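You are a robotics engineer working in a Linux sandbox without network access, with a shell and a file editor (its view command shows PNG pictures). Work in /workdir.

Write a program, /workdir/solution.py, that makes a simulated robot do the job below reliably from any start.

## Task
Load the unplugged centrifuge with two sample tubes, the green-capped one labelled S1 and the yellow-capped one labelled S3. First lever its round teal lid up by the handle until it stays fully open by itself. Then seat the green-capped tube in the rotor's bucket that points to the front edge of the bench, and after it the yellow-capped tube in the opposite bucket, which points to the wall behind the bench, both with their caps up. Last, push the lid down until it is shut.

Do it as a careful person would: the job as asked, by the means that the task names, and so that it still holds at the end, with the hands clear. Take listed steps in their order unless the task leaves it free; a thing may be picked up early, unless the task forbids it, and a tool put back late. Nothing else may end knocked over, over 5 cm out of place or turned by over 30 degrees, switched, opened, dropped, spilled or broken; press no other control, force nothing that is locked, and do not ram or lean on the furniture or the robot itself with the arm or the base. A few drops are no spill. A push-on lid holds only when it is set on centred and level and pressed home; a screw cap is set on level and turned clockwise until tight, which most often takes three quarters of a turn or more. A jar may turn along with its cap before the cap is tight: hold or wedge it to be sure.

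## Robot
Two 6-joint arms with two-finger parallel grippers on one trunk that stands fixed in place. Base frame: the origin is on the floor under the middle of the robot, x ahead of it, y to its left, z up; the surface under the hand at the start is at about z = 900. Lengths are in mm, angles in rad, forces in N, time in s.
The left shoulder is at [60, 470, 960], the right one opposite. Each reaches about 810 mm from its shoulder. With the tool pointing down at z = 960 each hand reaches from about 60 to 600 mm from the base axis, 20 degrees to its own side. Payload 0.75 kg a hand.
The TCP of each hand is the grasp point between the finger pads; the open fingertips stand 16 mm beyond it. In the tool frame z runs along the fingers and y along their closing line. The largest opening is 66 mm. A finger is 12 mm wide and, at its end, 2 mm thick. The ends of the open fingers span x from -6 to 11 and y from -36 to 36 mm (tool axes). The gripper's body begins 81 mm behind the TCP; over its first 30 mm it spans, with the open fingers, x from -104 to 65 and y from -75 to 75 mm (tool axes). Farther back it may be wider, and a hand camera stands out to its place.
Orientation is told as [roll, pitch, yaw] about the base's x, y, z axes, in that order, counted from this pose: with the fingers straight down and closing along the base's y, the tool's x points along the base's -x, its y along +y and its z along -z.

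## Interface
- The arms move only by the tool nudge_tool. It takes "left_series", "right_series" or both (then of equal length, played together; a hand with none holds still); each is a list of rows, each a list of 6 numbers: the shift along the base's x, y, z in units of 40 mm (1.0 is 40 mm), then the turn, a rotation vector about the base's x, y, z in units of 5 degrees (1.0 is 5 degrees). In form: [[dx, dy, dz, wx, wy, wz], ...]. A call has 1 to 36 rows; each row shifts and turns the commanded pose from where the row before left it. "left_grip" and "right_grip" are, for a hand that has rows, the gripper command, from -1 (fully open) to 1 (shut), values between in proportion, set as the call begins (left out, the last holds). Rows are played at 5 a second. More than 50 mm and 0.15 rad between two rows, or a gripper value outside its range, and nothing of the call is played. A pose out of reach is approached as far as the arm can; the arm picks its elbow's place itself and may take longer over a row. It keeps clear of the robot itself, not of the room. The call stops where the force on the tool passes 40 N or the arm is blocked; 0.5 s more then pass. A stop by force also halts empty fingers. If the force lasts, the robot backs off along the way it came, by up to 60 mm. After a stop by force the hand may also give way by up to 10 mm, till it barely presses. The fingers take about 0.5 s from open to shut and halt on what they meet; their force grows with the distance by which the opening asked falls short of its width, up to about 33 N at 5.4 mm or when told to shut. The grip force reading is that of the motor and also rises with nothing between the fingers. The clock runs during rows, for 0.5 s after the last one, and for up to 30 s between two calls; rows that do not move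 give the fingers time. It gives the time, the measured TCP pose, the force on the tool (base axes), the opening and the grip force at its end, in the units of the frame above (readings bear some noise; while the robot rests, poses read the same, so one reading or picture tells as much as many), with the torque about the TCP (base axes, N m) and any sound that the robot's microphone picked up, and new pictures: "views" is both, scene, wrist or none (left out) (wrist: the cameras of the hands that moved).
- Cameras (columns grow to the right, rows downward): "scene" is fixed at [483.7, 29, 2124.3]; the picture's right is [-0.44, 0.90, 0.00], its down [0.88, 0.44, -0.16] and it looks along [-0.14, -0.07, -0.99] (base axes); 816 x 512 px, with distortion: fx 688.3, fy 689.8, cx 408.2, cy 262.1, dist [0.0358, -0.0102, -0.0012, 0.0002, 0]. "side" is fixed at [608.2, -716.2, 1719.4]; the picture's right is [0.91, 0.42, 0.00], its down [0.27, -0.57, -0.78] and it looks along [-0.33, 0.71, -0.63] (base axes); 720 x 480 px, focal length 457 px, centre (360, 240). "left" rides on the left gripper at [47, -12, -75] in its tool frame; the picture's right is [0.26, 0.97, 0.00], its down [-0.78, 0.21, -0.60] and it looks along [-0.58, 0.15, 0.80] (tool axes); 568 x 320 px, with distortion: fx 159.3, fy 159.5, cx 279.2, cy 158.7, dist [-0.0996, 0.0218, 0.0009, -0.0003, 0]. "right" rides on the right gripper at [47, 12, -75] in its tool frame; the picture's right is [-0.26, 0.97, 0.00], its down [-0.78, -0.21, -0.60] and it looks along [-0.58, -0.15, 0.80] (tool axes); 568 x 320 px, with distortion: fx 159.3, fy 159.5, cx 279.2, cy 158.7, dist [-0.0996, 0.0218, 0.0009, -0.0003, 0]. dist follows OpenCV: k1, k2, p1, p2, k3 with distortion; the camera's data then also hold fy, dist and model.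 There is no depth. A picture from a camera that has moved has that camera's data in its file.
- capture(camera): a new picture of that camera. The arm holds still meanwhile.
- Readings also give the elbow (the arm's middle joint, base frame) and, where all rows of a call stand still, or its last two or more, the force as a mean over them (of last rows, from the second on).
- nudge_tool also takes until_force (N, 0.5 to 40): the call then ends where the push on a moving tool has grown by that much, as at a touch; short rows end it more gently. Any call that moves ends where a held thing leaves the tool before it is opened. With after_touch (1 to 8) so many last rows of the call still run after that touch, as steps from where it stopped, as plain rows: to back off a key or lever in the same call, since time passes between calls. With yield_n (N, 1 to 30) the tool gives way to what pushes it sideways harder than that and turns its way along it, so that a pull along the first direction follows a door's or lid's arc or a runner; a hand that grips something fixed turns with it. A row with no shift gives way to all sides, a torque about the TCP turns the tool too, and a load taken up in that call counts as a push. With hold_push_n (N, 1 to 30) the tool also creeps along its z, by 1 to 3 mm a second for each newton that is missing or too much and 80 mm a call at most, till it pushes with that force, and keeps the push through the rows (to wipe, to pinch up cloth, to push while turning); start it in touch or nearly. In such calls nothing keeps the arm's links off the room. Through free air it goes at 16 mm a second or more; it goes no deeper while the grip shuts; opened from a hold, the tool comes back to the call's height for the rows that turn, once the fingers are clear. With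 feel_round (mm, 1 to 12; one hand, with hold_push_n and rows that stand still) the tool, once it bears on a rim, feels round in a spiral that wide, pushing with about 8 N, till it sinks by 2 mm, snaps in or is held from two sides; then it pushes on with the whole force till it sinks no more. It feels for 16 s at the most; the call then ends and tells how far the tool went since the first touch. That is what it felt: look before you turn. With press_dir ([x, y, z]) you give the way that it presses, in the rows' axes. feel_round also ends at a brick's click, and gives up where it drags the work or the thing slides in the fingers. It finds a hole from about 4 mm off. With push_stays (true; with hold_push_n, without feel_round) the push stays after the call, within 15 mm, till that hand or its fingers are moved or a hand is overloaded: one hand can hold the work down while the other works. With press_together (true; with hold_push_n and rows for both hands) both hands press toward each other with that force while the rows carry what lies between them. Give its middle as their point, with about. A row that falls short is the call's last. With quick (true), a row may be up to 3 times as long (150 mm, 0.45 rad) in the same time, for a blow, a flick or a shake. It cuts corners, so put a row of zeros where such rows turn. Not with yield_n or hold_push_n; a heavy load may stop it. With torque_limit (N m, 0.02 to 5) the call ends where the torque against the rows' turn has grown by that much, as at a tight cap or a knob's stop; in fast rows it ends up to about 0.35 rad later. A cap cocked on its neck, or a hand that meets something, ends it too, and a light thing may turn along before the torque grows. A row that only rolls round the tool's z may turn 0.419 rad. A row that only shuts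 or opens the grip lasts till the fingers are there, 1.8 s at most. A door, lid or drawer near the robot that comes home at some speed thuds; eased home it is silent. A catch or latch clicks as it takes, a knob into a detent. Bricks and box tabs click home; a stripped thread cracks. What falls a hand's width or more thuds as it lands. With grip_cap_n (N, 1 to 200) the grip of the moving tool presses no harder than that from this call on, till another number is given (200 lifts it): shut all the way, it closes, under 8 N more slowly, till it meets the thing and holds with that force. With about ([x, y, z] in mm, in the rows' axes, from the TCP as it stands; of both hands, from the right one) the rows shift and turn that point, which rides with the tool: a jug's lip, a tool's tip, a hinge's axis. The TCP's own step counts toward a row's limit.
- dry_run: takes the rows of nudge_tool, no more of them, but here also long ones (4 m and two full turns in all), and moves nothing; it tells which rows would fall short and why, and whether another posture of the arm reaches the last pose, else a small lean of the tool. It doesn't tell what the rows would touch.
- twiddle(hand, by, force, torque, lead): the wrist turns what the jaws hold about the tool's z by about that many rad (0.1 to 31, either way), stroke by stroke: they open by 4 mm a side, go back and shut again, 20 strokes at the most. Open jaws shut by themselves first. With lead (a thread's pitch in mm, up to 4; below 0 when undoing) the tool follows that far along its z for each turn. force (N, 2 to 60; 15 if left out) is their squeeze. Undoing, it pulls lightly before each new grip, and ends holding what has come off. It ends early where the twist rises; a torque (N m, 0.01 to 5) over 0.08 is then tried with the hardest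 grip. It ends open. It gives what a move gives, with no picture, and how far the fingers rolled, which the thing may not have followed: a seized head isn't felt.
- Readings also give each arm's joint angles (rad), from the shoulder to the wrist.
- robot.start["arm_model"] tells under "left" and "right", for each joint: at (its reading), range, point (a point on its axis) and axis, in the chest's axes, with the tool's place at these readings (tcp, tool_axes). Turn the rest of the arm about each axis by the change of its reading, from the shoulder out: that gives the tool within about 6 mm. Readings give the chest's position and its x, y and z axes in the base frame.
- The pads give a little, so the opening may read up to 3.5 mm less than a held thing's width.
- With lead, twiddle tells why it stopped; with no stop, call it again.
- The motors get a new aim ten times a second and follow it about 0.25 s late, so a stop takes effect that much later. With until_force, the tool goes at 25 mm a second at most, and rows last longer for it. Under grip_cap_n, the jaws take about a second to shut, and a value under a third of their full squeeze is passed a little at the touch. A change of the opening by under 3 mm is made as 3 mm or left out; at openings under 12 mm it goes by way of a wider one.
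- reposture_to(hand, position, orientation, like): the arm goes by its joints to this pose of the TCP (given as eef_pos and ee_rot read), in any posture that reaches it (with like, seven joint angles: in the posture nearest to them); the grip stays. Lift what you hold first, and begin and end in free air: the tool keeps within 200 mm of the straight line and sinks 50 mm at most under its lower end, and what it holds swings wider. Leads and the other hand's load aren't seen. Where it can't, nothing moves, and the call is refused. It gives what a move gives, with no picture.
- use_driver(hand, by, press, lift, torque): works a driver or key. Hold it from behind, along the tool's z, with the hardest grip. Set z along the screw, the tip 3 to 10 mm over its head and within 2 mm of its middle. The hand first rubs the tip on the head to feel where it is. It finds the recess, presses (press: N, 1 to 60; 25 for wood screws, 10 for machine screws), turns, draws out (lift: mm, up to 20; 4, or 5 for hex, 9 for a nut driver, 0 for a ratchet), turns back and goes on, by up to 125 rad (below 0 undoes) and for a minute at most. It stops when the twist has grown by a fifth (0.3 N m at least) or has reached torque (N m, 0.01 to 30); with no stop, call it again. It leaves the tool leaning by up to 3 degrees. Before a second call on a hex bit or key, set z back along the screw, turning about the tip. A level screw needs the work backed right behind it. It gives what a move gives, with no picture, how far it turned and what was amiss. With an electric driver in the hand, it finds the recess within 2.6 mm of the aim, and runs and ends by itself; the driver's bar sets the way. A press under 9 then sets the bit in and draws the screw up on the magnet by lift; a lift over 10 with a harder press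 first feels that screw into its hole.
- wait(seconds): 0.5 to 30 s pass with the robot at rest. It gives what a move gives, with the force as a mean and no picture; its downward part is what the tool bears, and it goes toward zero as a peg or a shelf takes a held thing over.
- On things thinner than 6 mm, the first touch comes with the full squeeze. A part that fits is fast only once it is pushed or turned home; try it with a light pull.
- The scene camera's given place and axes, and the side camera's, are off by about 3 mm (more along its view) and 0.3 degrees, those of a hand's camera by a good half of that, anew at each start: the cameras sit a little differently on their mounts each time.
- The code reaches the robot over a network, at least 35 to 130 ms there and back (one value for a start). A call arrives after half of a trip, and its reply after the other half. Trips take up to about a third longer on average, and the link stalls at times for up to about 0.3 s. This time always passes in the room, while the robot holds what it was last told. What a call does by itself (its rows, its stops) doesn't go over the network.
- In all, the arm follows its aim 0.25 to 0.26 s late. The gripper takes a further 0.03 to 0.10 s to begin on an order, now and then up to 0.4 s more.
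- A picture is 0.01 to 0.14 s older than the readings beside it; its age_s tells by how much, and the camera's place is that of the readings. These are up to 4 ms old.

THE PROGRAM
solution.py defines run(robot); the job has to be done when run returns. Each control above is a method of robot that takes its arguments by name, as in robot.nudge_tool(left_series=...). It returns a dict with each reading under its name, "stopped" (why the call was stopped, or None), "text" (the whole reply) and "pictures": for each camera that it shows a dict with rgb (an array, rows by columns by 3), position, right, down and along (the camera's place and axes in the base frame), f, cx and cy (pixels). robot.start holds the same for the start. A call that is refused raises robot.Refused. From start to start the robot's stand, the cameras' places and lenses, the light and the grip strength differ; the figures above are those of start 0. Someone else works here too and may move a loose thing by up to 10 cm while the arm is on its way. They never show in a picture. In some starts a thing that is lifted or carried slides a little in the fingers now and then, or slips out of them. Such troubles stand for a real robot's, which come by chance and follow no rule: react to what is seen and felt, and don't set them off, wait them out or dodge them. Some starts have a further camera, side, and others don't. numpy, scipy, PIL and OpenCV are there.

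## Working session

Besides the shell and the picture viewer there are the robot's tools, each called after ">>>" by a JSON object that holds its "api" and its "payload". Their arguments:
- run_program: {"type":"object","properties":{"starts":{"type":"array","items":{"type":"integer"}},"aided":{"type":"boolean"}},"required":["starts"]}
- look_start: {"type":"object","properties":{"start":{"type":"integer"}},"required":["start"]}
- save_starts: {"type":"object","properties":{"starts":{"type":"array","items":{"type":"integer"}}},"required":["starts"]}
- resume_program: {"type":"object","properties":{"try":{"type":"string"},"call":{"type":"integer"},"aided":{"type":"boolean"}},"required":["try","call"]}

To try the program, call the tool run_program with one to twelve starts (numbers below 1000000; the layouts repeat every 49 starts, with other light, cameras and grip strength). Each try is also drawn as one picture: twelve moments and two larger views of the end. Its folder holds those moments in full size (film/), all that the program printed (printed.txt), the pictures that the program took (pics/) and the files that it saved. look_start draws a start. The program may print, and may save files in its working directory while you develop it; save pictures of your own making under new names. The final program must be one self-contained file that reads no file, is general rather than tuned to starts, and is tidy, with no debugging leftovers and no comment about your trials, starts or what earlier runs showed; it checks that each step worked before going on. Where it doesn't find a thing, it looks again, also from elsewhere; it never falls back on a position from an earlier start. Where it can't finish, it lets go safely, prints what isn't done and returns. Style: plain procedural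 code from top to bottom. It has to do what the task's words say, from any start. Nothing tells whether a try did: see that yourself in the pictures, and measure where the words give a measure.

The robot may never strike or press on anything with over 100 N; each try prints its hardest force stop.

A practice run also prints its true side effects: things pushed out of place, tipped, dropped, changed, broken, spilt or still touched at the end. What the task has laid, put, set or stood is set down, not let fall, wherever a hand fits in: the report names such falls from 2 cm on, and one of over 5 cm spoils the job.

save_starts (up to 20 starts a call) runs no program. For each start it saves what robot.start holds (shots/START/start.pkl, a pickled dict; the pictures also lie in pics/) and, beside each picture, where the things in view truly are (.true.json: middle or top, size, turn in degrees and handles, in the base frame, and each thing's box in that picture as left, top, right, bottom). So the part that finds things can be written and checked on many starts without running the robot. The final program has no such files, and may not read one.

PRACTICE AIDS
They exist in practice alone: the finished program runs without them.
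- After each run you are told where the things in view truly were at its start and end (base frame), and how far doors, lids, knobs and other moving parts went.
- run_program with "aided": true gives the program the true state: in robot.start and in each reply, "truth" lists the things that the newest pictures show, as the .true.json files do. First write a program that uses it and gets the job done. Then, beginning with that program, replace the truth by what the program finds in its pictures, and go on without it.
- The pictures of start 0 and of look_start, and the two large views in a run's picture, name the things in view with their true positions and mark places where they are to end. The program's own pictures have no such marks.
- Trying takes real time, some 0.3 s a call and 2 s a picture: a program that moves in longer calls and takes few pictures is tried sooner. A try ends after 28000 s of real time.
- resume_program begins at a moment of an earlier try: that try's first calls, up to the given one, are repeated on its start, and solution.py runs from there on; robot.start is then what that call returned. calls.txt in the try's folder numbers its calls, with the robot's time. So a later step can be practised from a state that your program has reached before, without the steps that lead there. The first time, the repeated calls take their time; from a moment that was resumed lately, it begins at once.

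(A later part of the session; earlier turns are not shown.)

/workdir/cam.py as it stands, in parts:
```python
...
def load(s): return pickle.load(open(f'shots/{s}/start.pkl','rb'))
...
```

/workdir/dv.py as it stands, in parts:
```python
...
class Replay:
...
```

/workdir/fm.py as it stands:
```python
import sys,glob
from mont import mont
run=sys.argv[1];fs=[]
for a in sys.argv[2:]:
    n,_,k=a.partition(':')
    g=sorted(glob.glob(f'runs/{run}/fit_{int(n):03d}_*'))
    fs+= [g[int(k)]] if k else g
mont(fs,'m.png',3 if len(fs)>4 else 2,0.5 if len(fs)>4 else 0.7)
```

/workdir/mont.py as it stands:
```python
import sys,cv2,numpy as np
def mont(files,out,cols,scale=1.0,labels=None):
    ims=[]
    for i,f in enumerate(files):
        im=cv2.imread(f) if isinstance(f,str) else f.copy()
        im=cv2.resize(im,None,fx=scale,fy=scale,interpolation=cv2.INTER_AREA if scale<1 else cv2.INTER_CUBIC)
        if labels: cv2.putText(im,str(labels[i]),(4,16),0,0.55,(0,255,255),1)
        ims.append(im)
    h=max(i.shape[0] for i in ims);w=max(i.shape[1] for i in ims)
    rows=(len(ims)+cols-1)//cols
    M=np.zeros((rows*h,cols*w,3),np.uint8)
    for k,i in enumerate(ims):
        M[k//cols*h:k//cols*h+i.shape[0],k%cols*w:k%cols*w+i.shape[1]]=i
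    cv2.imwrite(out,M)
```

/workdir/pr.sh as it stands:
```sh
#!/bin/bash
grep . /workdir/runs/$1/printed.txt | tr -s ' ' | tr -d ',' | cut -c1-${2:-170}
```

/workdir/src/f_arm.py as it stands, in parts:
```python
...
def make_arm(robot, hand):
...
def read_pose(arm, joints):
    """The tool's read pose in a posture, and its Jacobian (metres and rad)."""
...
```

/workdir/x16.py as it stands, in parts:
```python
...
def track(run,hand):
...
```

>>> {"api": "run_program", "payload": {"starts": [10,3,12,14,15,16,17,18,21,23,24,50], "aided": true}}

```text
start 10: the program ran to its end; ended at 312 s after 159 calls; force stops 0; side effects: none; picture: runs/021_start10/film.png
truly, at the start (base frame, mm): centrifuge lid middle [440.0, 151.0, 1063.0], turned to -0.0 degrees (shut 0.0, open 100.0); sample tube middle [422.0, -100.0, 938.0], turned -90.0 degrees; sample tube middle [422.0, -220.0, 938.0], turned -90.0 degrees; notebook cover middle [390.0, 600.0, 912.0], turned to -0.0 degrees (shut 0.0, open 175.0); bench centrifuge cord middle [457.0, 428.0, 911.0]; notebook middle [390.0, 600.0, 905.0], turned -90.0 degrees; tube cap middle [393.0, -220.0, 938.0], turned -90.0 degrees; marker pen middle [550.0, 600.0, 909.0], turned -90.0 degrees; centrifuge rotor middle [440.0, 150.0, 994.0], turned to -0.0 degrees (shut 0.0, open 360.0); bench centrifuge middle [440.0, 152.0, 976.0], turned 0.0 degrees; gas manifold middle [622.0, -615.0, 994.0], turned -90.0 degrees; vial head middle [669.0, -583.0, 998.0], turned -90.0 degrees; tube stand middle [440.0, -160.0, 915.0], turned -90.0 degrees; vial head middle [661.0, -646.0, 1000.0], turned -90.0 degrees; tube cap middle [393.0, -100.0, 938.0], turned -90.0 degrees; vial head middle [647.0, -707.0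, 995.0], turned -90.0 degrees
truly, at the end (base frame, mm): centrifuge lid middle [440.0, 151.0, 1063.0], turned to -0.0 degrees (shut 0.0, open 100.0); sample tube middle [385.0, 152.0, 1012.0], turned -124.0 degrees; sample tube middle [495.0, 150.0, 1012.0], turned -122.0 degrees; notebook cover middle [390.0, 600.0, 912.0], turned to -0.0 degrees (shut 0.0, open 175.0); bench centrifuge cord middle [457.0, 428.0, 911.0]; notebook middle [390.0, 600.0, 905.0], turned -90.0 degrees; tube cap middle [385.0, 152.0, 1042.0], turned -124.0 degrees; tube cap middle [495.0, 150.0, 1042.0], turned -122.0 degrees; centrifuge rotor middle [440.0, 150.0, 994.0], turned to -1.0 degrees (shut 0.0, open 360.0); marker pen middle [550.0, 600.0, 909.0], turned -90.0 degrees; gas manifold middle [622.0, -615.0, 994.0], turned -90.0 degrees; vial head middle [669.0, -583.0, 998.0], turned -90.0 degrees; tube stand middle [440.0, -160.0, 915.0], turned -90.0 degrees; bench centrifuge middle [440.0, 152.0, 976.0], turned 0.0 degrees; vial head middle [661.0, -646.0, 1000.0], turned -90.0 degrees
truly, parts that move: centrifuge lid turns from 0 (shut) to 100 (open) degrees: -0 at the start, -0 to 100 on the way, -0 at the end; notebook cover turns from 0 (shut) to 175 (open) degrees: -0 at the start, -0 to -0 on the way, -0 at the end; centrifuge rotor turns from 0 (shut) to 360 (open) degrees: -0 at the start, -1.1 to -0 on the way, -1 at the end; centrifuge start button slides from 0 (shut) to 3 (open) mm: -0 at the start, -0 to -0 on the way, -0 at the end; centrifuge stop button slides from 0 (shut) to 3 (open) mm: -0 at the start, -0 to -0 on the way, -0 at the end; centrifuge mains switch turns from -12 (shut) to 12 (open) degrees: -12 at the start, -12 to -12 on the way,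 -12 at the end; lid lock bolt slides from 0 (shut) to 20 (open) mm: -0 at the start, -0 to -0 on the way, -0 at the end

start 3: the program ran to its end; ended at 286 s after 150 calls; force stops 0; side effects: none; picture: runs/021_start3/film.png
truly, at the start (base frame, mm): centrifuge lid middle [440.0, 51.0, 1063.0], turned to -0.0 degrees (shut 0.0, open 100.0); sample tube middle [422.0, -200.0, 938.0], turned -90.0 degrees; left centrifuge bucket top [385.0, 50.0, 980.0], turned 0.0 degrees; sample tube middle [422.0, -320.0, 938.0], turned -90.0 degrees; notebook cover middle [390.0, 500.0, 912.0], turned to -0.0 degrees (shut 0.0, open 175.0); notebook middle [390.0, 500.0, 905.0], turned -90.0 degrees; tube cap middle [393.0, -320.0, 938.0], turned -90.0 degrees; bench centrifuge cord middle [457.0, 328.0, 911.0]; tube stand middle [440.0, -260.0, 915.0], turned -90.0 degrees; marker pen middle [550.0, 500.0, 909.0], turned -90.0 degrees; tube cap middle [393.0, -200.0, 938.0], turned -90.0 degrees
truly, at the end (base frame, mm): centrifuge lid middle [440.0, 51.0, 1063.0], turned to -0.0 degrees (shut 0.0, open 100.0); sample tube middle [385.0, 50.0, 1012.0], turned -109.0 degrees; left centrifuge bucket top [385.0, 50.0, 980.0], turned 0.0 degrees; sample tube middle [495.0, 50.0, 1012.0], turned -124.0 degrees; notebook cover middle [390.0, 500.0, 912.0], turned to -0.0 degrees (shut 0.0, open 175.0); notebook middle [390.0, 500.0, 905.0], turned -90.0 degrees; tube stand middle [440.0, -260.0, 915.0], turned -90.0 degrees; bench centrifuge cord middle [457.0, 328.0, 911.0]; marker pen middle [550.0, 500.0, 909.0], turned -90.0 degrees
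truly, parts that move: centrifuge lid turns from 0 (shut) to 100 (open) degrees: -0 at the start, -0 to 100 on the way, -0 at the end; notebook cover turns from 0 (shut) to 175 (open) degrees: -0 at the start, -0 to -0 on the way, -0 at the end; centrifuge rotor turns from 0 (shut) to 360 (open) degrees: -0 at the start, -0.1 to -0 on the way, -0.1 at the end; centrifuge start button slides from 0 (shut) to 3 (open) mm: -0 at the start, -0 to -0 on the way, -0 at the end; centrifuge stop button slides from 0 (shut) to 3 (open) mm: -0 at the start, -0 to -0 on the way, -0 at the end; centrifuge mains switch turns from -12 (shut) to 12 (open) degrees: -12 at the start, -12 to -12 on the way, -12 at the end

start 12: the program ran to its end; ended at 322 s after 164 calls; force stops 2, the hardest at 40 N; side effects: none; picture: runs/021_start12/film.png
truly, at the start (base frame, mm): centrifuge lid middle [440.0, 51.0, 1063.0], turned to -0.0 degrees (shut 0.0, open 100.0); sample tube middle [422.0, -200.0, 938.0], turned -90.0 degrees; left centrifuge bucket top [385.0, 50.0, 980.0], turned 0.0 degrees; sample tube middle [422.0, -320.0, 938.0], turned -90.0 degrees; notebook cover middle [390.0, 500.0, 912.0], turned to -0.0 degrees (shut 0.0, open 175.0); notebook middle [390.0, 500.0, 905.0], turned -90.0 degrees; tube cap middle [393.0, -320.0, 938.0], turned -90.0 degrees; bench centrifuge cord middle [457.0, 328.0, 911.0]; tube stand middle [440.0, -260.0, 915.0], turned -90.0 degrees; marker pen middle [550.0, 500.0, 909.0], turned -90.0 degrees; tube cap middle [393.0, -200.0, 938.0], turned -90.0 degrees
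truly, at the end (base frame, mm): centrifuge lid middle [441.0, 52.0, 1063.0], turned to -0.0 degrees (shut 0.0, open 100.0); sample tube middle [385.0, 52.0, 1012.0], turned -103.0 degrees; left centrifuge bucket top [386.0, 52.0, 980.0], turned -1.0 degrees; sample tube middle [497.0, 50.0, 1012.0], turned -122.0 degrees; notebook cover middle [390.0, 500.0, 912.0], turned to -0.0 degrees (shut 0.0, open 175.0); notebook middle [390.0, 500.0, 905.0], turned -90.0 degrees; tube stand middle [440.0, -260.0, 915.0], turned -90.0 degrees; bench centrifuge cord middle [457.0, 327.0, 911.0]; marker pen middle [550.0, 500.0, 909.0], turned -90.0 degrees
truly, parts that move: centrifuge lid turns from 0 (shut) to 100 (open) degrees: -0 at the start, -0 to 100 on the way, -0 at the end; notebook cover turns from 0 (shut) to 175 (open) degrees: -0 at the start, -0 to -0 on the way, -0 at the end; centrifuge rotor turns from 0 (shut) to 360 (open) degrees: -0 at the start, -1.3 to 0.1 on the way, -1.1 at the end; centrifuge start button slides from 0 (shut) to 3 (open) mm: -0 at the start, -0 to -0 on the way, -0 at the end; centrifuge stop button slides from 0 (shut) to 3 (open) mm: -0 at the start, -0 to -0 on the way, -0 at the end; centrifuge mains switch turns from -12 (shut) to 12 (open) degrees: -12 at the start, -12 to -12 on the way, -12 at the end

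start 14: the program ran to its end; ended at 410 s after 212 calls; force stops 20, the hardest at 40 N; side effects: none; picture: runs/021_start14/film.png
truly, at the start (base frame, mm): centrifuge lid middle [540.0, 51.0, 1063.0], turned to -0.0 degrees (shut 0.0, open 100.0); sample tube middle [522.0, -200.0, 938.0], turned -90.0 degrees; left centrifuge bucket top [485.0, 50.0, 980.0], turned 0.0 degrees; sample tube middle [522.0, -320.0, 938.0], turned -90.0 degrees; notebook cover middle [490.0, 500.0, 912.0], turned to -0.0 degrees (shut 0.0, open 175.0); notebook middle [490.0, 500.0, 905.0], turned -90.0 degrees; tube cap middle [493.0, -320.0, 938.0], turned -90.0 degrees; bench centrifuge cord middle [557.0, 328.0, 911.0]; tube cap middle [493.0, -200.0, 938.0], turned -90.0 degrees; tube stand middle [540.0, -260.0, 915.0], turned -90.0 degrees; marker pen middle [650.0, 500.0, 909.0], turned -90.0 degrees
truly, at the end (base frame, mm): centrifuge lid middle [540.0, 51.0, 1063.0], turned to -0.0 degrees (shut 0.0, open 100.0); sample tube middle [484.0, 50.0, 1012.0], turned -108.0 degrees; left centrifuge bucket top [485.0, 50.0, 980.0], turned 0.0 degrees; sample tube middle [595.0, 50.0, 1012.0], turned -123.0 degrees; notebook cover middle [490.0, 500.0, 912.0], turned to -0.0 degrees (shut 0.0, open 175.0); notebook middle [490.0, 500.0, 905.0], turned -90.0 degrees; tube stand middle [540.0, -260.0, 915.0], turned -90.0 degrees; bench centrifuge cord middle [557.0, 328.0, 911.0]
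truly, parts that move: centrifuge lid turns from 0 (shut) to 100 (open) degrees: -0 at the start, -0 to 100 on the way, -0 at the end; notebook cover turns from 0 (shut) to 175 (open) degrees: -0 at the start, -0 to -0 on the way, -0 at the end; centrifuge rotor turns from 0 (shut) to 360 (open) degrees: -0 at the start, -0.4 to 0.1 on the way, -0.1 at the end; centrifuge start button slides from 0 (shut) to 3 (open) mm: -0 at the start, -0 to -0 on the way, -0 at the end; centrifuge stop button slides from 0 (shut) to 3 (open) mm: -0 at the start, -0 to -0 on the way, -0 at the end; centrifuge mains switch turns from -12 (shut) to 12 (open) degrees: -12 at the start, -12 to -12 on the way, -12 at the end; lid lock bolt slides from 0 (shut) to 20 (open) mm: -0 at the start, -0 to -0 on the way, -0 at the end

start 15: the program ran to its end; ended at 297 s after 154 calls; force stops 1, the hardest at 40 N; side effects: none; picture: runs/021_start15/film.png
truly, at the start (base frame, mm): centrifuge lid middle [440.0, 51.0, 1063.0], turned to -0.0 degrees (shut 0.0, open 100.0); sample tube middle [422.0, -200.0, 938.0], turned -90.0 degrees; left centrifuge bucket top [385.0, 50.0, 980.0], turned 0.0 degrees; sample tube middle [422.0, -320.0, 938.0], turned -90.0 degrees; notebook cover middle [390.0, 500.0, 912.0], turned to -0.0 degrees (shut 0.0, open 175.0); notebook middle [390.0, 500.0, 905.0], turned -90.0 degrees; tube cap middle [393.0, -320.0, 938.0], turned -90.0 degrees; bench centrifuge cord middle [457.0, 328.0, 911.0]; tube stand middle [440.0, -260.0, 915.0], turned -90.0 degrees; marker pen middle [550.0, 500.0, 909.0], turned -90.0 degrees; tube cap middle [393.0, -200.0, 938.0], turned -90.0 degrees
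truly, at the end (base frame, mm): centrifuge lid middle [441.0, 52.0, 1063.0], turned to -0.0 degrees (shut 0.0, open 100.0); sample tube middle [385.0, 54.0, 1012.0], turned -112.0 degrees; sample tube middle [496.0, 48.0, 1012.0], turned -121.0 degrees; notebook cover middle [390.0, 500.0, 912.0], turned to -0.0 degrees (shut 0.0, open 175.0); notebook middle [390.0, 500.0, 905.0], turned -90.0 degrees; tube stand middle [440.0, -260.0, 915.0], turned -90.0 degrees; bench centrifuge cord middle [457.0, 327.0, 911.0]; marker pen middle [550.0, 500.0, 909.0], turned -90.0 degrees
truly, parts that move: centrifuge lid turns from 0 (shut) to 100 (open) degrees: -0 at the start, -0 to 100 on the way, -0 at the end; notebook cover turns from 0 (shut) to 175 (open) degrees: -0 at the start, -0 to -0 on the way, -0 at the end; centrifuge rotor turns from 0 (shut) to 360 (open) degrees: -0 at the start, -3.2 to 0.1 on the way, -3.2 at the end; centrifuge start button slides from 0 (shut) to 3 (open) mm: -0 at the start, -0 to -0 on the way, -0 at the end; centrifuge stop button slides from 0 (shut) to 3 (open) mm: -0 at the start, -0 to -0 on the way, -0 at the end; centrifuge mains switch turns from -12 (shut) to 12 (open) degrees: -12 at the start, -12 to -12 on the way, -12 at the end; lid lock bolt slides from 0 (shut) to 20 (open) mm: -0 at the start, -0 to -0 on the way, -0 at the end

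start 16: the program ran to its end; ended at 338 s after 184 calls; force stops 0; side effects: none; picture: runs/021_start16/film.png
truly, at the start (base frame, mm): centrifuge lid middle [440.0, 151.0, 1063.0], turned to -0.0 degrees (shut 0.0, open 100.0); sample tube middle [422.0, -100.0, 938.0], turned -90.0 degrees; sample tube middle [422.0, -220.0, 938.0], turned -90.0 degrees; notebook cover middle [390.0, 600.0, 912.0], turned to -0.0 degrees (shut 0.0, open 175.0); bench centrifuge cord middle [457.0, 428.0, 911.0]; notebook middle [390.0, 600.0, 905.0], turned -90.0 degrees; tube cap middle [393.0, -220.0, 938.0], turned -90.0 degrees; marker pen middle [550.0, 600.0, 909.0], turned -90.0 degrees; centrifuge rotor middle [440.0, 150.0, 994.0], turned to -0.0 degrees (shut 0.0, open 360.0); medium capillary tube middle [650.0, -629.0, 1072.0]; bench centrifuge middle [440.0, 152.0, 976.0], turned 0.0 degrees; gas manifold middle [622.0, -615.0, 994.0], turned -90.0 degrees; tube stand middle [440.0, -160.0, 915.0], turned -90.0 degrees; vial head middle [669.0, -583.0, 998.0], turned -90.0 degrees; green capillary tube middle [634.0, -693.0, 1037.0]; vial head middle [661.0, -646.0, 1000.0], turned -90.0 degrees
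truly, at the end (base frame, mm): centrifuge lid middle [440.0, 151.0, 1063.0], turned to -0.0 degrees (shut 0.0, open 100.0); sample tube middle [385.0, 154.0, 1012.0], turned -127.0 degrees; sample tube middle [495.0, 147.0, 1012.0], turned -124.0 degrees; notebook cover middle [390.0, 600.0, 912.0], turned to -0.0 degrees (shut 0.0, open 175.0); bench centrifuge cord middle [457.0, 428.0, 911.0]; notebook middle [390.0, 600.0, 905.0], turned -90.0 degrees; tube cap middle [385.0, 154.0, 1042.0], turned -127.0 degrees; medium capillary tube middle [650.0, -629.0, 1072.0]; centrifuge rotor middle [440.0, 150.0, 994.0], turned to -3.8 degrees (shut 0.0, open 360.0); tube cap middle [495.0, 147.0, 1042.0], turned -124.0 degrees; gas manifold middle [622.0, -615.0, 994.0], turned -90.0 degrees; marker pen middle [550.0, 600.0, 909.0], turned -90.0 degrees; green capillary tube middle [634.0, -693.0, 1037.0]; vial head middle [669.0, -583.0, 998.0], turned -90.0 degrees; tube stand middle [440.0, -160.0, 915.0], turned -90.0 degrees; bench centrifuge middle [440.0, 152.0, 976.0], turned 0.0 degrees
truly, parts that move: centrifuge lid turns from 0 (shut) to 100 (open) degrees: -0 at the start, -0 to 100 on the way, -0 at the end; notebook cover turns from 0 (shut) to 175 (open) degrees: -0 at the start, -0 to -0 on the way, -0 at the end; centrifuge rotor turns from 0 (shut) to 360 (open) degrees: -0 at the start, -4.5 to -0 on the way, -3.8 at the end; centrifuge start button slides from 0 (shut) to 3 (open) mm: -0 at the start, -0 to -0 on the way, -0 at the end; centrifuge stop button slides from 0 (shut) to 3 (open) mm: -0 at the start, -0 to -0 on the way, -0 at the end; centrifuge mains switch turns from -12 (shut) to 12 (open) degrees: -12 at the start, -12 to -12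 on the way, -12 at the end; lid lock bolt slides from 0 (shut) to 20 (open) mm: -0 at the start, -0 to -0 on the way, -0 at the end

start 17: the program ran to its end; ended at 331 s after 167 calls; force stops 10, the hardest at 46 N; side effects: none; picture: runs/021_start17/film.png
truly, at the start (base frame, mm): centrifuge lid middle [540.0, 51.0, 1063.0], turned to -0.0 degrees (shut 0.0, open 100.0); sample tube middle [522.0, -200.0, 938.0], turned -90.0 degrees; left centrifuge bucket top [485.0, 50.0, 980.0], turned 0.0 degrees; sample tube middle [522.0, -320.0, 938.0], turned -90.0 degrees; notebook cover middle [490.0, 500.0, 912.0], turned to -0.0 degrees (shut 0.0, open 175.0); notebook middle [490.0, 500.0, 905.0], turned -90.0 degrees; tube cap middle [493.0, -320.0, 938.0], turned -90.0 degrees; bench centrifuge cord middle [557.0, 328.0, 911.0]; tube cap middle [493.0, -200.0, 938.0], turned -90.0 degrees; tube stand middle [540.0, -260.0, 915.0], turned -90.0 degrees; marker pen middle [650.0, 500.0, 909.0], turned -90.0 degrees
truly, at the end (base frame, mm): centrifuge lid middle [540.0, 51.0, 1063.0], turned to -0.0 degrees (shut 0.0, open 100.0); sample tube middle [485.0, 50.0, 1012.0], turned -109.0 degrees; left centrifuge bucket top [485.0, 51.0, 980.0], turned 0.0 degrees; sample tube middle [595.0, 49.0, 1012.0], turned -123.0 degrees; notebook cover middle [490.0, 500.0, 912.0], turned to -0.0 degrees (shut 0.0, open 175.0); notebook middle [490.0, 500.0, 905.0], turned -90.0 degrees; tube stand middle [540.0, -260.0, 915.0], turned -90.0 degrees; bench centrifuge cord middle [557.0, 328.0, 911.0]
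truly, parts that move: centrifuge lid turns from 0 (shut) to 100 (open) degrees: -0 at the start, -0 to 100 on the way, -0 at the end; notebook cover turns from 0 (shut) to 175 (open) degrees: -0 at the start, -0 to -0 on the way, -0 at the end; centrifuge rotor turns from 0 (shut) to 360 (open) degrees: -0 at the start, -1.4 to -0 on the way, -0.4 at the end; centrifuge start button slides from 0 (shut) to 3 (open) mm: -0 at the start, -0 to -0 on the way, -0 at the end; centrifuge stop button slides from 0 (shut) to 3 (open) mm: -0 at the start, -0 to -0 on the way, -0 at the end; centrifuge mains switch turns from -12 (shut) to 12 (open) degrees: -12 at the start, -12 to -12 on the way, -12 at the end; lid lock bolt slides from 0 (shut) to 20 (open) mm: -0 at the start, -0 to -0 on the way, -0 at the end

start 18: the program ran to its end; ended at 312 s after 153 calls; force stops 1, the hardest at 40 N; side effects: none; picture: runs/021_start18/film.png
truly, at the start (base frame, mm): centrifuge lid middle [440.0, 51.0, 1063.0], turned to -0.0 degrees (shut 0.0, open 100.0); sample tube middle [422.0, -200.0, 938.0], turned -90.0 degrees; left centrifuge bucket top [385.0, 50.0, 980.0], turned 0.0 degrees; sample tube middle [422.0, -320.0, 938.0], turned -90.0 degrees; notebook cover middle [390.0, 500.0, 912.0], turned to -0.0 degrees (shut 0.0, open 175.0); notebook middle [390.0, 500.0, 905.0], turned -90.0 degrees; tube cap middle [393.0, -320.0, 938.0], turned -90.0 degrees; bench centrifuge cord middle [457.0, 328.0, 911.0]; tube stand middle [440.0, -260.0, 915.0], turned -90.0 degrees; marker pen middle [550.0, 500.0, 909.0], turned -90.0 degrees; tube cap middle [393.0, -200.0, 938.0], turned -90.0 degrees
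truly, at the end (base frame, mm): centrifuge lid middle [441.0, 52.0, 1063.0], turned to -0.0 degrees (shut 0.0, open 100.0); sample tube middle [385.0, 53.0, 1012.0], turned -111.0 degrees; left centrifuge bucket top [386.0, 53.0, 980.0], turned -2.0 degrees; sample tube middle [496.0, 49.0, 1012.0], turned -123.0 degrees; notebook cover middle [390.0, 500.0, 912.0], turned to -0.0 degrees (shut 0.0, open 175.0); notebook middle [390.0, 500.0, 905.0], turned -90.0 degrees; tube stand middle [440.0, -260.0, 915.0], turned -90.0 degrees; bench centrifuge cord middle [457.0, 327.0, 911.0]; marker pen middle [550.0, 500.0, 909.0], turned -90.0 degrees
truly, parts that move: centrifuge lid turns from 0 (shut) to 100 (open) degrees: -0 at the start, -0 to 100 on the way, -0 at the end; notebook cover turns from 0 (shut) to 175 (open) degrees: -0 at the start, -0 to -0 on the way, -0 at the end; centrifuge rotor turns from 0 (shut) to 360 (open) degrees: -0 at the start, -2.3 to 0.1 on the way, -2.3 at the end; centrifuge start button slides from 0 (shut) to 3 (open) mm: -0 at the start, -0 to -0 on the way, -0 at the end; centrifuge stop button slides from 0 (shut) to 3 (open) mm: -0 at the start, -0 to -0 on the way, -0 at the end; centrifuge mains switch turns from -12 (shut) to 12 (open) degrees: -12 at the start, -12 to -12 on the way, -12 at the end; lid lock bolt slides from 0 (shut) to 20 (open) mm: -0 at the start, -0 to -0 on the way, -0 at the end

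start 21: the program ran to its end; ended at 77 s after 29 calls; force stops 1, the hardest at 40 N; side effects: none; picture: runs/021_start21/film.png
truly, at the start (base frame, mm): centrifuge lid middle [440.0, 151.0, 1063.0], turned to -0.0 degrees (shut 0.0, open 100.0); sample tube middle [422.0, -100.0, 938.0], turned -90.0 degrees; left centrifuge bucket top [385.0, 150.0, 980.0], turned 0.0 degrees; sample tube middle [422.0, -220.0, 938.0], turned -90.0 degrees; notebook cover middle [390.0, 600.0, 912.0], turned to -0.0 degrees (shut 0.0, open 175.0); bench centrifuge cord middle [457.0, 428.0, 911.0]; notebook middle [390.0, 600.0, 905.0], turned -90.0 degrees; tube cap middle [393.0, -220.0, 938.0], turned -90.0 degrees; marker pen middle [550.0, 600.0, 909.0], turned -90.0 degrees; centrifuge rotor middle [440.0, 150.0, 994.0], turned to -0.0 degrees (shut 0.0, open 360.0); bench centrifuge middle [440.0, 152.0, 976.0], turned 0.0 degrees; gas manifold middle [622.0, -615.0, 994.0], turned -90.0 degrees; tube stand middle [440.0, -160.0, 915.0], turned -90.0 degrees; vial head middle [669.0, -583.0, 998.0], turned -90.0 degrees; vial head middle [661.0, -646.0, 1000.0], turned -90.0 degrees; tube cap middle [393.0, -100.0, 938.0], turned -90.0 degrees
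truly, at the end (base frame, mm): centrifuge lid middle [440.0, 179.0, 1138.0], turned to 35.0 degrees (shut 0.0, open 100.0); sample tube middle [422.0, -100.0, 938.0], turned -90.0 degrees; left centrifuge bucket top [385.0, 150.0, 980.0], turned 0.0 degrees; sample tube middle [422.0, -220.0, 938.0], turned -90.0 degrees; right centrifuge bucket top [495.0, 150.0, 980.0], turned 0.0 degrees; tube cap middle [393.0, -220.0, 938.0], turned -90.0 degrees; bench centrifuge cord middle [457.0, 428.0, 911.0]; centrifuge rotor middle [440.0, 150.0, 994.0], turned to 0.0 degrees (shut 0.0, open 360.0); gas manifold middle [622.0, -615.0, 994.0], turned -90.0 degrees; tube stand middle [440.0, -160.0, 915.0], turned -90.0 degrees; vial head middle [669.0, -583.0, 998.0], turned -90.0 degrees; notebook cover middle [390.0, 600.0, 912.0], turned to -0.0 degrees (shut 0.0, open 175.0); notebook middle [390.0, 600.0, 905.0], turned -90.0 degrees; bench centrifuge middle [440.0, 152.0, 976.0], turned 0.0 degrees; vial head middle [661.0, -646.0, 1000.0], turned -90.0 degrees; tube cap middle [393.0, -100.0, 938.0], turned -90.0 degrees
truly, parts that move: centrifuge lid turns from 0 (shut) to 100 (open) degrees: -0 at the start, -0 to 35 on the way, 35 at the end; notebook cover turns from 0 (shut) to 175 (open) degrees: -0 at the start, -0 to -0 on the way, -0 at the end; centrifuge rotor turns from 0 (shut) to 360 (open) degrees: -0 at the start, -0 to -0 on the way, 0 at the end; centrifuge mains switch turns from -12 (shut) to 12 (open) degrees: -12 at the start, -12 to -12 on the way, -12 at the end

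start 23: the program ran to its end; ended at 308 s after 160 calls; force stops 0; side effects: none; picture: runs/021_start23/film.png
truly, at the start (base frame, mm): centrifuge lid middle [440.0, 151.0, 1063.0], turned to -0.0 degrees (shut 0.0, open 100.0); sample tube middle [422.0, -100.0, 938.0], turned -90.0 degrees; sample tube middle [422.0, -220.0, 938.0], turned -90.0 degrees; notebook cover middle [390.0, 600.0, 912.0], turned to -0.0 degrees (shut 0.0, open 175.0); bench centrifuge cord middle [457.0, 428.0, 911.0]; notebook middle [390.0, 600.0, 905.0], turned -90.0 degrees; tube cap middle [393.0, -220.0, 938.0], turned -90.0 degrees; marker pen middle [550.0, 600.0, 909.0], turned -90.0 degrees; bench centrifuge middle [440.0, 152.0, 976.0], turned 0.0 degrees; gas manifold middle [622.0, -615.0, 994.0], turned -90.0 degrees; vial head middle [669.0, -583.0, 998.0], turned -90.0 degrees; tube stand middle [440.0, -160.0, 915.0], turned -90.0 degrees; vial head middle [661.0, -646.0, 1000.0], turned -90.0 degrees; tube cap middle [393.0, -100.0, 938.0], turned -90.0 degrees
truly, at the end (base frame, mm): centrifuge lid middle [442.0, 153.0, 1063.0], turned to -0.0 degrees (shut 0.0, open 100.0); sample tube middle [386.0, 152.0, 1012.0], turned -109.0 degrees; sample tube middle [497.0, 151.0, 1012.0], turned -110.0 degrees; notebook cover middle [390.0, 600.0, 912.0], turned to -0.0 degrees (shut 0.0, open 175.0); bench centrifuge cord middle [457.0, 427.0, 911.0]; notebook middle [390.0, 600.0, 905.0], turned -90.0 degrees; tube cap middle [386.0, 152.0, 1042.0], turned -109.0 degrees; tube cap middle [497.0, 151.0, 1042.0], turned -110.0 degrees; marker pen middle [550.0, 600.0, 909.0], turned -90.0 degrees; gas manifold middle [622.0, -615.0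, 994.0], turned -90.0 degrees; tube stand middle [440.0, -160.0, 915.0], turned -90.0 degrees; vial head middle [669.0, -583.0, 998.0], turned -90.0 degrees; bench centrifuge middle [442.0, 153.0, 976.0], turned 1.0 degrees; vial head middle [661.0, -646.0, 1000.0], turned -90.0 degrees
truly, parts that move: centrifuge lid turns from 0 (shut) to 100 (open) degrees: -0 at the start, -0 to 100 on the way, -0 at the end; notebook cover turns from 0 (shut) to 175 (open) degrees: -0 at the start, -0 to -0 on the way, -0 at the end; centrifuge start button slides from 0 (shut) to 3 (open) mm: -0 at the start, -0 to -0 on the way, -0 at the end; centrifuge stop button slides from 0 (shut) to 3 (open) mm: -0 at the start, -0 to -0 on the way, -0 at the end; centrifuge mains switch turns from -12 (shut) to 12 (open) degrees: -12 at the start, -12 to -12 on the way, -12 at the end; centrifuge rotor turns from 0 (shut) to 360 (open) degrees: -0 at the start, -1.3 to -0 on the way, -1.3 at the end; lid lock bolt slides from 0 (shut) to 20 (open) mm: -0 at the start, -0 to -0 on the way, -0 at the end

start 24: the program ran to its end; ended at 404 s after 214 calls; force stops 28, the hardest at 40 N; side effects: none; picture: runs/021_start24/film.png
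truly, at the start (base frame, mm): centrifuge lid middle [540.0, 51.0, 1063.0], turned to -0.0 degrees (shut 0.0, open 100.0); sample tube middle [522.0, -200.0, 938.0], turned -90.0 degrees; sample tube middle [522.0, -320.0, 938.0], turned -90.0 degrees; notebook cover middle [490.0, 500.0, 912.0], turned to -0.0 degrees (shut 0.0, open 175.0); notebook middle [490.0, 500.0, 905.0], turned -90.0 degrees; tube cap middle [493.0, -320.0, 938.0], turned -90.0 degrees; bench centrifuge cord middle [557.0, 328.0, 911.0]; tube cap middle [493.0, -200.0, 938.0], turned -90.0 degrees; tube stand middle [540.0, -260.0, 915.0], turned -90.0 degrees; marker pen middle [650.0, 500.0, 909.0], turned -90.0 degrees
truly, at the end (base frame, mm): centrifuge lid middle [540.0, 51.0, 1063.0], turned to -0.0 degrees (shut 0.0, open 100.0); sample tube middle [484.0, 51.0, 1012.0], turned -123.0 degrees; left centrifuge bucket top [485.0, 50.0, 980.0], turned 0.0 degrees; sample tube middle [595.0, 50.0, 1012.0], turned -124.0 degrees; notebook cover middle [490.0, 500.0, 912.0], turned to -0.0 degrees (shut 0.0, open 175.0); notebook middle [490.0, 500.0, 905.0], turned -90.0 degrees; tube stand middle [540.0, -260.0, 915.0], turned -90.0 degrees; bench centrifuge cord middle [557.0, 328.0, 911.0]
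truly, parts that move: centrifuge lid turns from 0 (shut) to 100 (open) degrees: -0 at the start, -0 to 100 on the way, -0 at the end; notebook cover turns from 0 (shut) to 175 (open) degrees: -0 at the start, -0 to -0 on the way, -0 at the end; centrifuge rotor turns from 0 (shut) to 360 (open) degrees: -0 at the start, -0 to 0.2 on the way, 0.2 at the end; centrifuge start button slides from 0 (shut) to 3 (open) mm: -0 at the start, -0 to -0 on the way, -0 at the end; centrifuge stop button slides from 0 (shut) to 3 (open) mm: -0 at the start, -0 to -0 on the way, -0 at the end; centrifuge mains switch turns from -12 (shut) to 12 (open) degrees: -12 at the start, -12 to -12 on the way, -12 at the end; lid lock bolt slides from 0 (shut) to 20 (open) mm: -0 at the start, -0 to -0 on the way, -0 at the end

start 50: the program ran to its end; ended at 318 s after 164 calls; force stops 1, the hardest at 40 N; side effects: none; picture: runs/021_start50/film.png
truly, at the start (base frame, mm): centrifuge lid middle [590.0, 101.0, 1063.0], turned to -0.0 degrees (shut 0.0, open 100.0); sample tube middle [572.0, -150.0, 938.0], turned -90.0 degrees; sample tube middle [572.0, -270.0, 938.0], turned -90.0 degrees; notebook cover middle [540.0, 550.0, 912.0], turned to -0.0 degrees (shut 0.0, open 175.0); notebook middle [540.0, 550.0, 905.0], turned -90.0 degrees; tube cap middle [543.0, -270.0, 938.0], turned -90.0 degrees; bench centrifuge cord middle [607.0, 378.0, 911.0]
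truly, at the end (base frame, mm): centrifuge lid middle [590.0, 101.0, 1063.0], turned to -0.0 degrees (shut 0.0, open 100.0); sample tube middle [534.0, 100.0, 1012.0], turned -98.0 degrees; left centrifuge bucket top [535.0, 100.0, 980.0], turned 0.0 degrees; sample tube middle [646.0, 100.0, 1012.0], turned -98.0 degrees; notebook cover middle [540.0, 550.0, 912.0], turned to -0.0 degrees (shut 0.0, open 175.0); notebook middle [540.0, 550.0, 905.0], turned -90.0 degrees
truly, parts that move: centrifuge lid turns from 0 (shut) to 100 (open) degrees: -0 at the start, -0 to 100 on the way, -0 at the end; notebook cover turns from 0 (shut) to 175 (open) degrees: -0 at the start, -0 to -0 on the way, -0 at the end; centrifuge rotor turns from 0 (shut) to 360 (open) degrees: -0 at the start, -0 to 0.2 on the way, 0.2 at the end; centrifuge start button slides from 0 (shut) to 3 (open) mm: -0 at the start, -0 to -0 on the way, -0 at the end; centrifuge stop button slides from 0 (shut) to 3 (open) mm: -0 at the start, -0 to -0 on the way, -0 at the end; centrifuge mains switch turns from -12 (shut) to 12 (open) degrees: -12 at the start, -12 to -12 on the way, -12 at the end
```

```bash
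cd /workdir; ./pr.sh 021_start21 140 | head -40; for s in 24 17; do echo == $s; ./pr.sh 021_start$s 130 | grep -v 'stopped in\|believe\|fit\[' | awk '/CHECKPOINT green/{exit} {print}' | head -24; done
```

```text
 fit[1] share 0.59 sup 92 [ 0.2 -0.8 -0. ]
 fit[1] share 0.59 sup 93 [ 0. -0. -0.]
 fit[4] share 0.52 sup 59 [ 0.6 -1.1 -0.2 0.3 0.8 0.1]
 believe l [ 6.5 -4.5 0.6] [ 1.1 -0.1 -0. ] offsets [-0.2 0.6 -0.4 -0.4 -0.2 -0.6] [ 3.1 -3.3 1. ]
 fit[7] share 0.52 sup 52 [-0.5 -0.5 -0.3 0.1 0.2 -0.1]
 believe l [-1.2 -1.4 -0.6] [ 0. 0.2 -0.1] offsets [-0.1 0.6 -0.4 -0.2 -0.2 -0.6] [ 3.1 -3.7 1. ]
 [13] t=22.0 stopped in row 1 (left hand): the force on the tool passed its limit at 40 N (the readings are from after the stop); the comman
[14] aim 34.4 lid 32.7 l t 29.1 [ 430.5 120.3 1214.6] F [ 14. -14. 3.] gap 24.1 q [0.72 -0.16 1.7 0.27 0.34 1.04]
[15] aim 68.8 lid 69.5 l t 36.1 [ 427.1 244.8 1296. ] F [11. -6. 7.] gap 23.4 q [0.3 -0.38 1.8 1.25 0.58 0.27]
 fit[17] share 0.28 sup 120 [ 0. -0. 0. 0. 0.]
[17] aim 94.7 lid 93.6 l t 41.6 [ 425.9 345.1 1288.6] F [ 2. -2. 7.] gap 23.4 q [-0.12 -0.43 1.96 1.66 0.96 0.03]
 fit[19] share 0.28 sup 118 [ 0. -0. 0. 0. 0.]
[19] aim 97.6 lid 96.5 l t 45.3 [ 427.1 357.2 1286. ] F [ 1. -3. 8.] gap 23.4 q [-0.16 -0.42 1.97 1.69 1.01 0.01]
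 fit[21] share 0.28 sup 118 [ 0. -0. 0. 0. 0.]
[21] aim 100.4 lid 98.9 l t 48.9 [ 427.4 366.3 1282.4] F [ 1. -3. 7.] gap 23.4 q [-0.2 -0.42 1.99 1.72 1.05 -0.0]
 fit[23] share 0.28 sup 119 [ 0. -0. 0. 0. 0.]
[23] aim 101.6 lid 100.1 l t 51.9 [ 427. 371.3 1280.9] F [ 1. -3. 6.] gap 23.4 q [-0.22 -0.41 2.0 1.74 1.08 -0.01]
 fit[27] share 0.28 sup 118 [ 0. -0. 0. 0. 0.]
 fit[27] share 0.28 sup 118 [ 0. -0. 0. 0. 0.]
 fit[27] share 0.19 sup 30 [-1.7 -0.3 -0.1]
 fit[27] share 0.19 sup 30 [-0. 0. -0.]
 fit[28] share 0.35 sup 145 [-0.8 0.4 0. 0. 0. ]
 fit[28] share 0.35 sup 146 [-0.1 0. 0. 0. 0. ]
 fit[28] share 0.13 sup 21 [-0.2 -0.2 0. ]
 fit[28] share 0.13 sup 21 [-0.3 0.2 -0.3]
 fit[29] share 0.28 sup 118 [ 0. -0. 0. 0. 0.]
 fit[29] share 0.28 sup 118 [ 0. -0. 0. 0. 0.]
 fit[29] share 0.17 sup 27 [-1.8 -0.6 -0.1]
 fit[29] share 0.18 sup 29 [ 0.2 0.6 -0.9]
Not done: open the lid seat the green-capped tube seat the yellow-capped tube shut the lid
real 179 calls 29
== 24
[13] aim 1.5 lid 1.5 l t 29.0 [ 517.2 -30.1 1106.8] F [-9. 11. -8.] gap 9.8 q [0.83 0.56 0.97 -0.13 0.56 1.36]
[14] aim 1.6 lid 1.6 l t 32.4 [ 517.1 -30.3 1107.2] F [-10. 12. -8.] gap 9.8 q [0.82 0.56 0.97 -0.06 0.56 1.31]
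[15] aim 2.2 lid 2.2 l t 35.7 [ 517.4 -29.8 1109.6] F [-12. 14. -10.] gap 9.8 q [0.82 0.55 0.97 -0.07 0.56 1.31]
[16] aim 2.7 lid 2.7 l t 38.8 [ 517.8 -29.2 1111.6] F [-11. 13. -9.] gap 9.8 q [0.82 0.55 0.96 -0.08 0.56 1.32]
[17] aim 3.0 lid 3.0 l t 42.0 [ 518. -28.9 1112.7] F [-12. 13. -8.] gap 9.8 q [0.81 0.55 0.97 -0.06 0.55 1.31]
[18] aim 3.6 lid 3.6 l t 45.2 [ 518. -28.4 1115.1] F [-11. 13. -9.] gap 9.8 q [0.81 0.55 0.97 -0.06 0.56 1.31]
[19] aim 4.2 lid 4.2 l t 48.2 [ 518.1 -27.5 1117.3] F [-10. 11. -7.] gap 9.8 q [0.81 0.54 0.97 -0.07 0.55 1.31]
[20] aim 4.8 lid 4.8 l t 51.2 [ 518.3 -26.9 1119.4] F [-14. 15. -10.] gap 9.8 q [0.81 0.54 0.97 -0.06 0.55 1.31]
[21] aim 5.6 lid 5.6 l t 54.3 [ 518.6 -26. 1122.5] F [-4. 3. -4.] gap 9.8 q [0.81 0.54 0.97 -0.06 0.55 1.31]
[22] aim 6.0 lid 6.0 l t 57.4 [ 518.8 -25.6 1123.8] F [-5. 6. -4.] gap 9.8 q [0.81 0.53 0.97 -0.05 0.55 1.3]
[23] aim 6.7 lid 6.7 l t 60.1 [ 518.8 -24.6 1126.6] F [-4. 6. -4.] gap 9.8 q [0.81 0.53 0.97 -0.06 0.55 1.3]
[24] aim 7.3 lid 7.3 l t 62.6 [ 518.8 -23.9 1128.9] F [-3. 5. -4.] gap 9.8 q [0.81 0.53 0.97 -0.07 0.55 1.31]
[25] aim 7.8 lid 7.8 l t 65.2 [ 518.8 -23.1 1130.5] F [-4. 6. -4.] gap 9.8 q [0.81 0.52 0.97 -0.06 0.55 1.3]
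[26] aim 8.1 lid 8.1 l t 67.7 [ 518.9 -23. 1131.9] F [-5. 6. -4.] gap 9.8 q [0.81 0.52 0.97 -0.06 0.54 1.3]
[27] aim 8.8 lid 8.8 l t 70.2 [ 518.9 -22. 1134.4] F [-6. 7. -5.] gap 9.8 q [0.81 0.52 0.97 -0.06 0.55 1.31]
[28] aim 9.8 lid 9.8 l t 72.6 [ 518.8 -20.8 1138.2] F [-3. 3. -2.] gap 9.8 q [0.8 0.51 0.97 -0.04 0.54 1.29]
[44] aim 11.8 lid 11.8 l t 98.8 [ 519.7 -19.4 1146.4] F [-6. 8. -6.] gap 7.8 q [0.8 0.51 0.96 -0.05 0.54 1.3]
[45] aim 13.6 lid 13.6 l t 100.6 [ 519.4 -16.8 1152.7] F [-10. 12. -9.] gap 7.8 q [0.8 0.49 0.97 -0.05 0.54 1.31]
[46] aim 17.3 lid 17.3 l t 102.9 [ 519.1 -10.2 1166.1] F [-10. 10. -9.] gap 7.8 q [0.79 0.47 0.98 -0.0 0.53 1.28]
[47] aim 18.2 lid 18.2 l t 104.5 [ 518.9 -8.2 1169.4] F [-11. 12. -12.] gap 7.8 q [0.78 0.46 0.98 0.01 0.53 1.27]
[48] aim 19.9 lid 19.9 l t 106.3 [ 519.1 -5.2 1175.3] F [-4. 5. -5.] gap 7.8 q [0.78 0.45 0.99 0.03 0.52 1.26]
[49] aim 20.1 lid 20.1 l t 107.6 [ 519.1 -4.4 1175.9] F [-4. 4. -5.] gap 7.5 q [0.78 0.45 0.99 0.02 0.52 1.26]
[50] aim 22.1 lid 22.1 l t 109.3 [ 518.8 -0.8 1182.7] F [ 0. 1. -0.] gap 7.5 q [0.77 0.44 0.99 0.03 0.53 1.27]
[51] aim 22.2 lid 22.2 l t 110.9 [ 518.9 -0.4 1182.9] F [-2. 2. -3.] gap 7.5 q [0.77 0.43 1.0 0.03 0.51 1.26]
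== 17
[13] aim 2.6 lid 2.6 l t 29.5 [ 525.3 -33.5 1110.9] F [-7. 12. -7.] gap 8.9 q [0.86 0.54 0.99 -0.25 0.5 1.39]
[14] aim 3.9 lid 3.9 l t 33.0 [ 525.7 -33. 1116.1] F [1. 0. 1.] gap 8.1 q [0.85 0.54 0.98 -0.15 0.51 1.32]
[15] aim 4.8 lid 4.8 l t 35.6 [ 525.7 -32.2 1119.5] F [-8. 11. -7.] gap 7.8 q [0.86 0.53 0.99 -0.2 0.49 1.36]
[16] aim 6.9 lid 6.9 l t 38.4 [ 525.7 -30.1 1127.4] F [-2. 2. -2.] gap 7.8 q [0.85 0.53 0.97 -0.16 0.52 1.32]
[17] aim 7.1 lid 7.1 l t 40.7 [ 526. -29.8 1128.4] F [-2. 3. -2.] gap 7.8 q [0.85 0.52 0.99 -0.18 0.5 1.34]
[18] aim 7.7 lid 7.7 l t 43.4 [ 525.8 -29. 1130.7] F [-3. 3. -3.] gap 7.8 q [0.85 0.52 0.99 -0.15 0.49 1.32]
[19] aim 8.3 lid 8.3 l t 45.8 [ 525.8 -28.5 1132.9] F [-3. 4. -3.] gap 7.4 q [0.85 0.51 0.99 -0.16 0.5 1.32]
[20] aim 9.4 lid 9.4 l t 48.5 [ 525.7 -27.2 1137. ] F [-1. 2. -2.] gap 7.4 q [0.84 0.51 0.99 -0.14 0.49 1.31]
[21] aim 12.2 lid 12.2 l t 51.3 [ 525.6 -22.8 1147.3] F [-3. 4. -4.] gap 7.4 q [0.84 0.49 1.0 -0.12 0.49 1.31]
[22] aim 46.6 lid 44.0 l t 58.3 [ 525.1 54.8 1245.2] F [ 18. -20. 5.] gap 7.0 q [0.69 0.25 1.14 0.31 0.42 1.04]
[23] aim 80.9 lid 78.1 l t 65.3 [ 524.7 183.1 1288.3] F [ 14. -14. 2.] gap 6.7 q [0.39 0.0 1.47 1.33 0.48 0.22]
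[25] aim 98.2 lid 95.9 l t 69.3 [ 525.1 249.2 1279.9] F [ 13. -11. 1.] gap 6.7 q [0.21 -0.07 1.65 1.72 0.65 -0.08]
[27] aim 101.1 lid 99.4 l t 73.0 [ 524.8 263. 1275.7] F [ 13. -11. 0.] gap 6.7 q [0.18 -0.08 1.69 1.78 0.69 -0.12]
```

```bash
cd /workdir && cat > x34.py <<'E'
from x16 import *
np.set_printoptions(precision=1,suppress=True,linewidth=200,sign=' ')
D=pickle.load(open('track.pkl','rb'));D['020_start20']=track('020_start20','left')
for run in('020_start20','019_start20','019_start3','019_start2','019_start10'):
    T=D[run];R=Replay(run);arm=make_arm(R,'left');dx=[];dy=[]
    for e in T:
        rep=R.log[e['n']][3];e['tau']=-read_pose(arm,e['Q'])[1].T@np.r_[rep['left_wrist_force'],rep['left_wrist_torque']];e['st']=rep['stopped']
    for a,b in zip(T,T[1:]):
        if np.abs(a['Q']-b['Q']).max()<.08 and not b['st']: dx.append((b['A']-b['raw'])-(a['A']-a['raw']));dy.append(b['tau']-a['tau'])
    dx,dy=np.array(dx),np.array(dy)
    print(run,len(dx),(dx*dy).sum(0)/(dx*dx).sum(0),(dy*dy).sum(0)/(dx*dy).sum(0),[round(np.corrcoef(dx[:,j],dy[:,j])[0,1],2).item() for j in range(6)])
    if run[:3]=='020':
        for e in T:
            if e['n']>47: print(e['n'],((e['A']-e['raw'])*1e3).round(),e['tau'],np.array(e['F']))
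print(Replay('021_start24').log[14][3]['text'])
for e in Replay('021_start21').log[8:14]: print(e[0],e[1],len(e[2].get('left_series',[])),e[3].get('left_eef_pos'),e[3].get('left_wrist_force'),e[3].get('left_finger_gap'))
E
python x34.py; python fm.py 021_start21 4 7 17 27
```

```text
020_start20 46 [193.1  64.9 -97.4   0.2 276.7   1.3] [17229.5  5761.7 -1390.8  5099.    910.9    49.2] [0.11, 0.1, -0.27, 0.01, 0.55, 0.16]
48 [ -2.  -2. -12.  12.  -5. -14.] [ 0.6  0.7 -3.2 -0.2 -2.4 -0.1] [-11.2  13.7  -3.2]
49 [-11.  -6.  -6.  41. -13. -44.] [ 0.7 -0.5 -4.6 -0.1 -3.1  0. ] [-15.3  18.5  -5.9]
50 [ -9.  -7.   1.  27. -21. -35.] [-1.4  4.4  4.  -0.1 -1.8 -0. ] [  7.8 -15.1  19.6]
51 [ -9. -43. -19.  25.   0. -37.] [-0.2 -7.9 -6.4 -0.4 -2.4 -0. ] [ -4.    4.3 -13.4]
52 [-13. -63.  -6.  25.  -8. -25.] [-2.7 -3.6  3.8 -0.1  3.6  0.1] [ 21.  -29.2   2.9]
53 [ 0.  1. -2.  0. -0. -1.] [ 1.3 -4.1 -5.4 -0.2 -2.7 -0.1] [-8.1 12.2 -9.7]
54 [-0.  0. -2.  1.  0. -0.] [ 0.8 -1.9 -3.8 -0.1 -2.  -0.1] [-8.6 11.4 -6.6]
55 [-1.  2. -1.  1. -1. -2.] [ 1.1 -1.6 -3.5 -0.1 -1.8 -0.1] [-7.6 11.1 -6.4]
56 [-13. -71.  24. -12. -31.  11.] [-1.8 -5.8  3.  -0.2  2.5 -0. ] [ 23.9 -29.2   3. ]
57 [-15. -70.  25.  22. -30. -18.] [-1.5 -5.5  3.3 -0.2  2.4 -0.1] [ 24.5 -28.7   4.1]
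58 [-17. -72.  32.  44. -35. -44.] [-0.3 -6.   2.3 -0.1  1.8 -0. ] [ 23.8 -25.2   3.3]
59 [-14. -59.  19.  47. -15. -47.] [ 0.  -5.9  2.9 -0.1  1.9 -0. ] [ 25.6 -25.4   4.8]
60 [-15. -62.  26.  78. -22. -75.] [ 1.3 -6.4  1.2 -0.1  1.3 -0.1] [ 22.9 -19.2   1.8]
019_start20 74 [ 118.2 -386.2  206.6   28.6  203.7    1.6] [ 5546.3 -3757.6  1803.    302.2  2081.1    91.6] [0.15, -0.33, 0.34, 0.31, 0.31, 0.13]
019_start3 68 [ 292.9  389.7  571.    28.8  120.4    1.8] [ 2002.8  2227.6   887.    212.2  3098.1    83.7] [0.38, 0.42, 0.8, 0.37, 0.2, 0.14]
019_start2 56 [177.3 228.  285.    8.9 -70.2  -1.8] [ 1531.   4394.4   581.6   476.3 -3023.6   -59.9] [0.34, 0.22, 0.7, 0.13, -0.16, -0.17]
019_start10 40 [ 71.  142.7 439.7  11.3 -30.9   0.9] [ 2022.8  1352.1   495.    484.3 -4087.8    50.1] [0.19, 0.31, 0.94, 0.15, -0.09, 0.13]
time: 32.4
left_eef_pos: [532.1, -23.2, 1098.9]
left_ee_rot: [-1.035, -0.29, 0.625]
left_wrist_force: [-9.9, 12.4, -7.6]
left_wrist_torque: [-0.39, -0.22, -0.08]
left_finger_gap: 9.8
left_grip_force: 21.6
left_joint angles: [0.817, 0.557, 0.0, 0.97, -0.063, 0.557, 1.309]
left_elbow: [203.1, 317.9, 1183.0]
right_eef_pos: [300.3, -470.1, 1158.1]
right_ee_rot: [0.0, 0.007, -0.002]
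right_wrist_force: [1.2, -0.3, 0.5]
right_wrist_torque: [0.05, 0.0, 0.01]
right_finger_gap: 66.0
right_grip_force: 0.1
right_joint angles: [0.0, -0.337, 0.0, 1.585, 0.0, 1.901, 0.002]
right_elbow: [17.0, -470.1, 1262.9]
left joints allow a turn about the tool's z of: [4.363, -1.745]
chest position: [0.1, -0.2, 960.0]
chest axes: [[1.0, 0.0, -0.0001], [0.0, 1.0, 0.0001], [0.0001, -0.0001, 1.0]]
stops so far: 2, the hardest at 40 N
stopped in row 14 (left hand): the force on the tool passed its limit at 40 N (the readings are from after the stop); the commanded pose is now the measured one
8 nudge_tool 6 [393.3, 92.2, 1130.1] [-0.3, -1.6, 7.8] 32.0
9 nudge_tool 6 [422.3, 67.2, 1105.0] [-11.9, 11.9, 2.8] 32.0
10 nudge_tool 3 [423.3, 66.0, 1106.6] [-3.2, -5.8, 16.4] 32.0
11 nudge_tool 3 [422.6, 66.3, 1108.3] [-4.0, -8.7, 19.1] 32.0
12 nudge_tool 3 [421.8, 66.7, 1110.1] [-2.2, -12.8, 24.0] 32.0
13 nudge_tool 6 [421.9, 67.3, 1110.9] [0.6, 1.8, 0.6] 26.7
```

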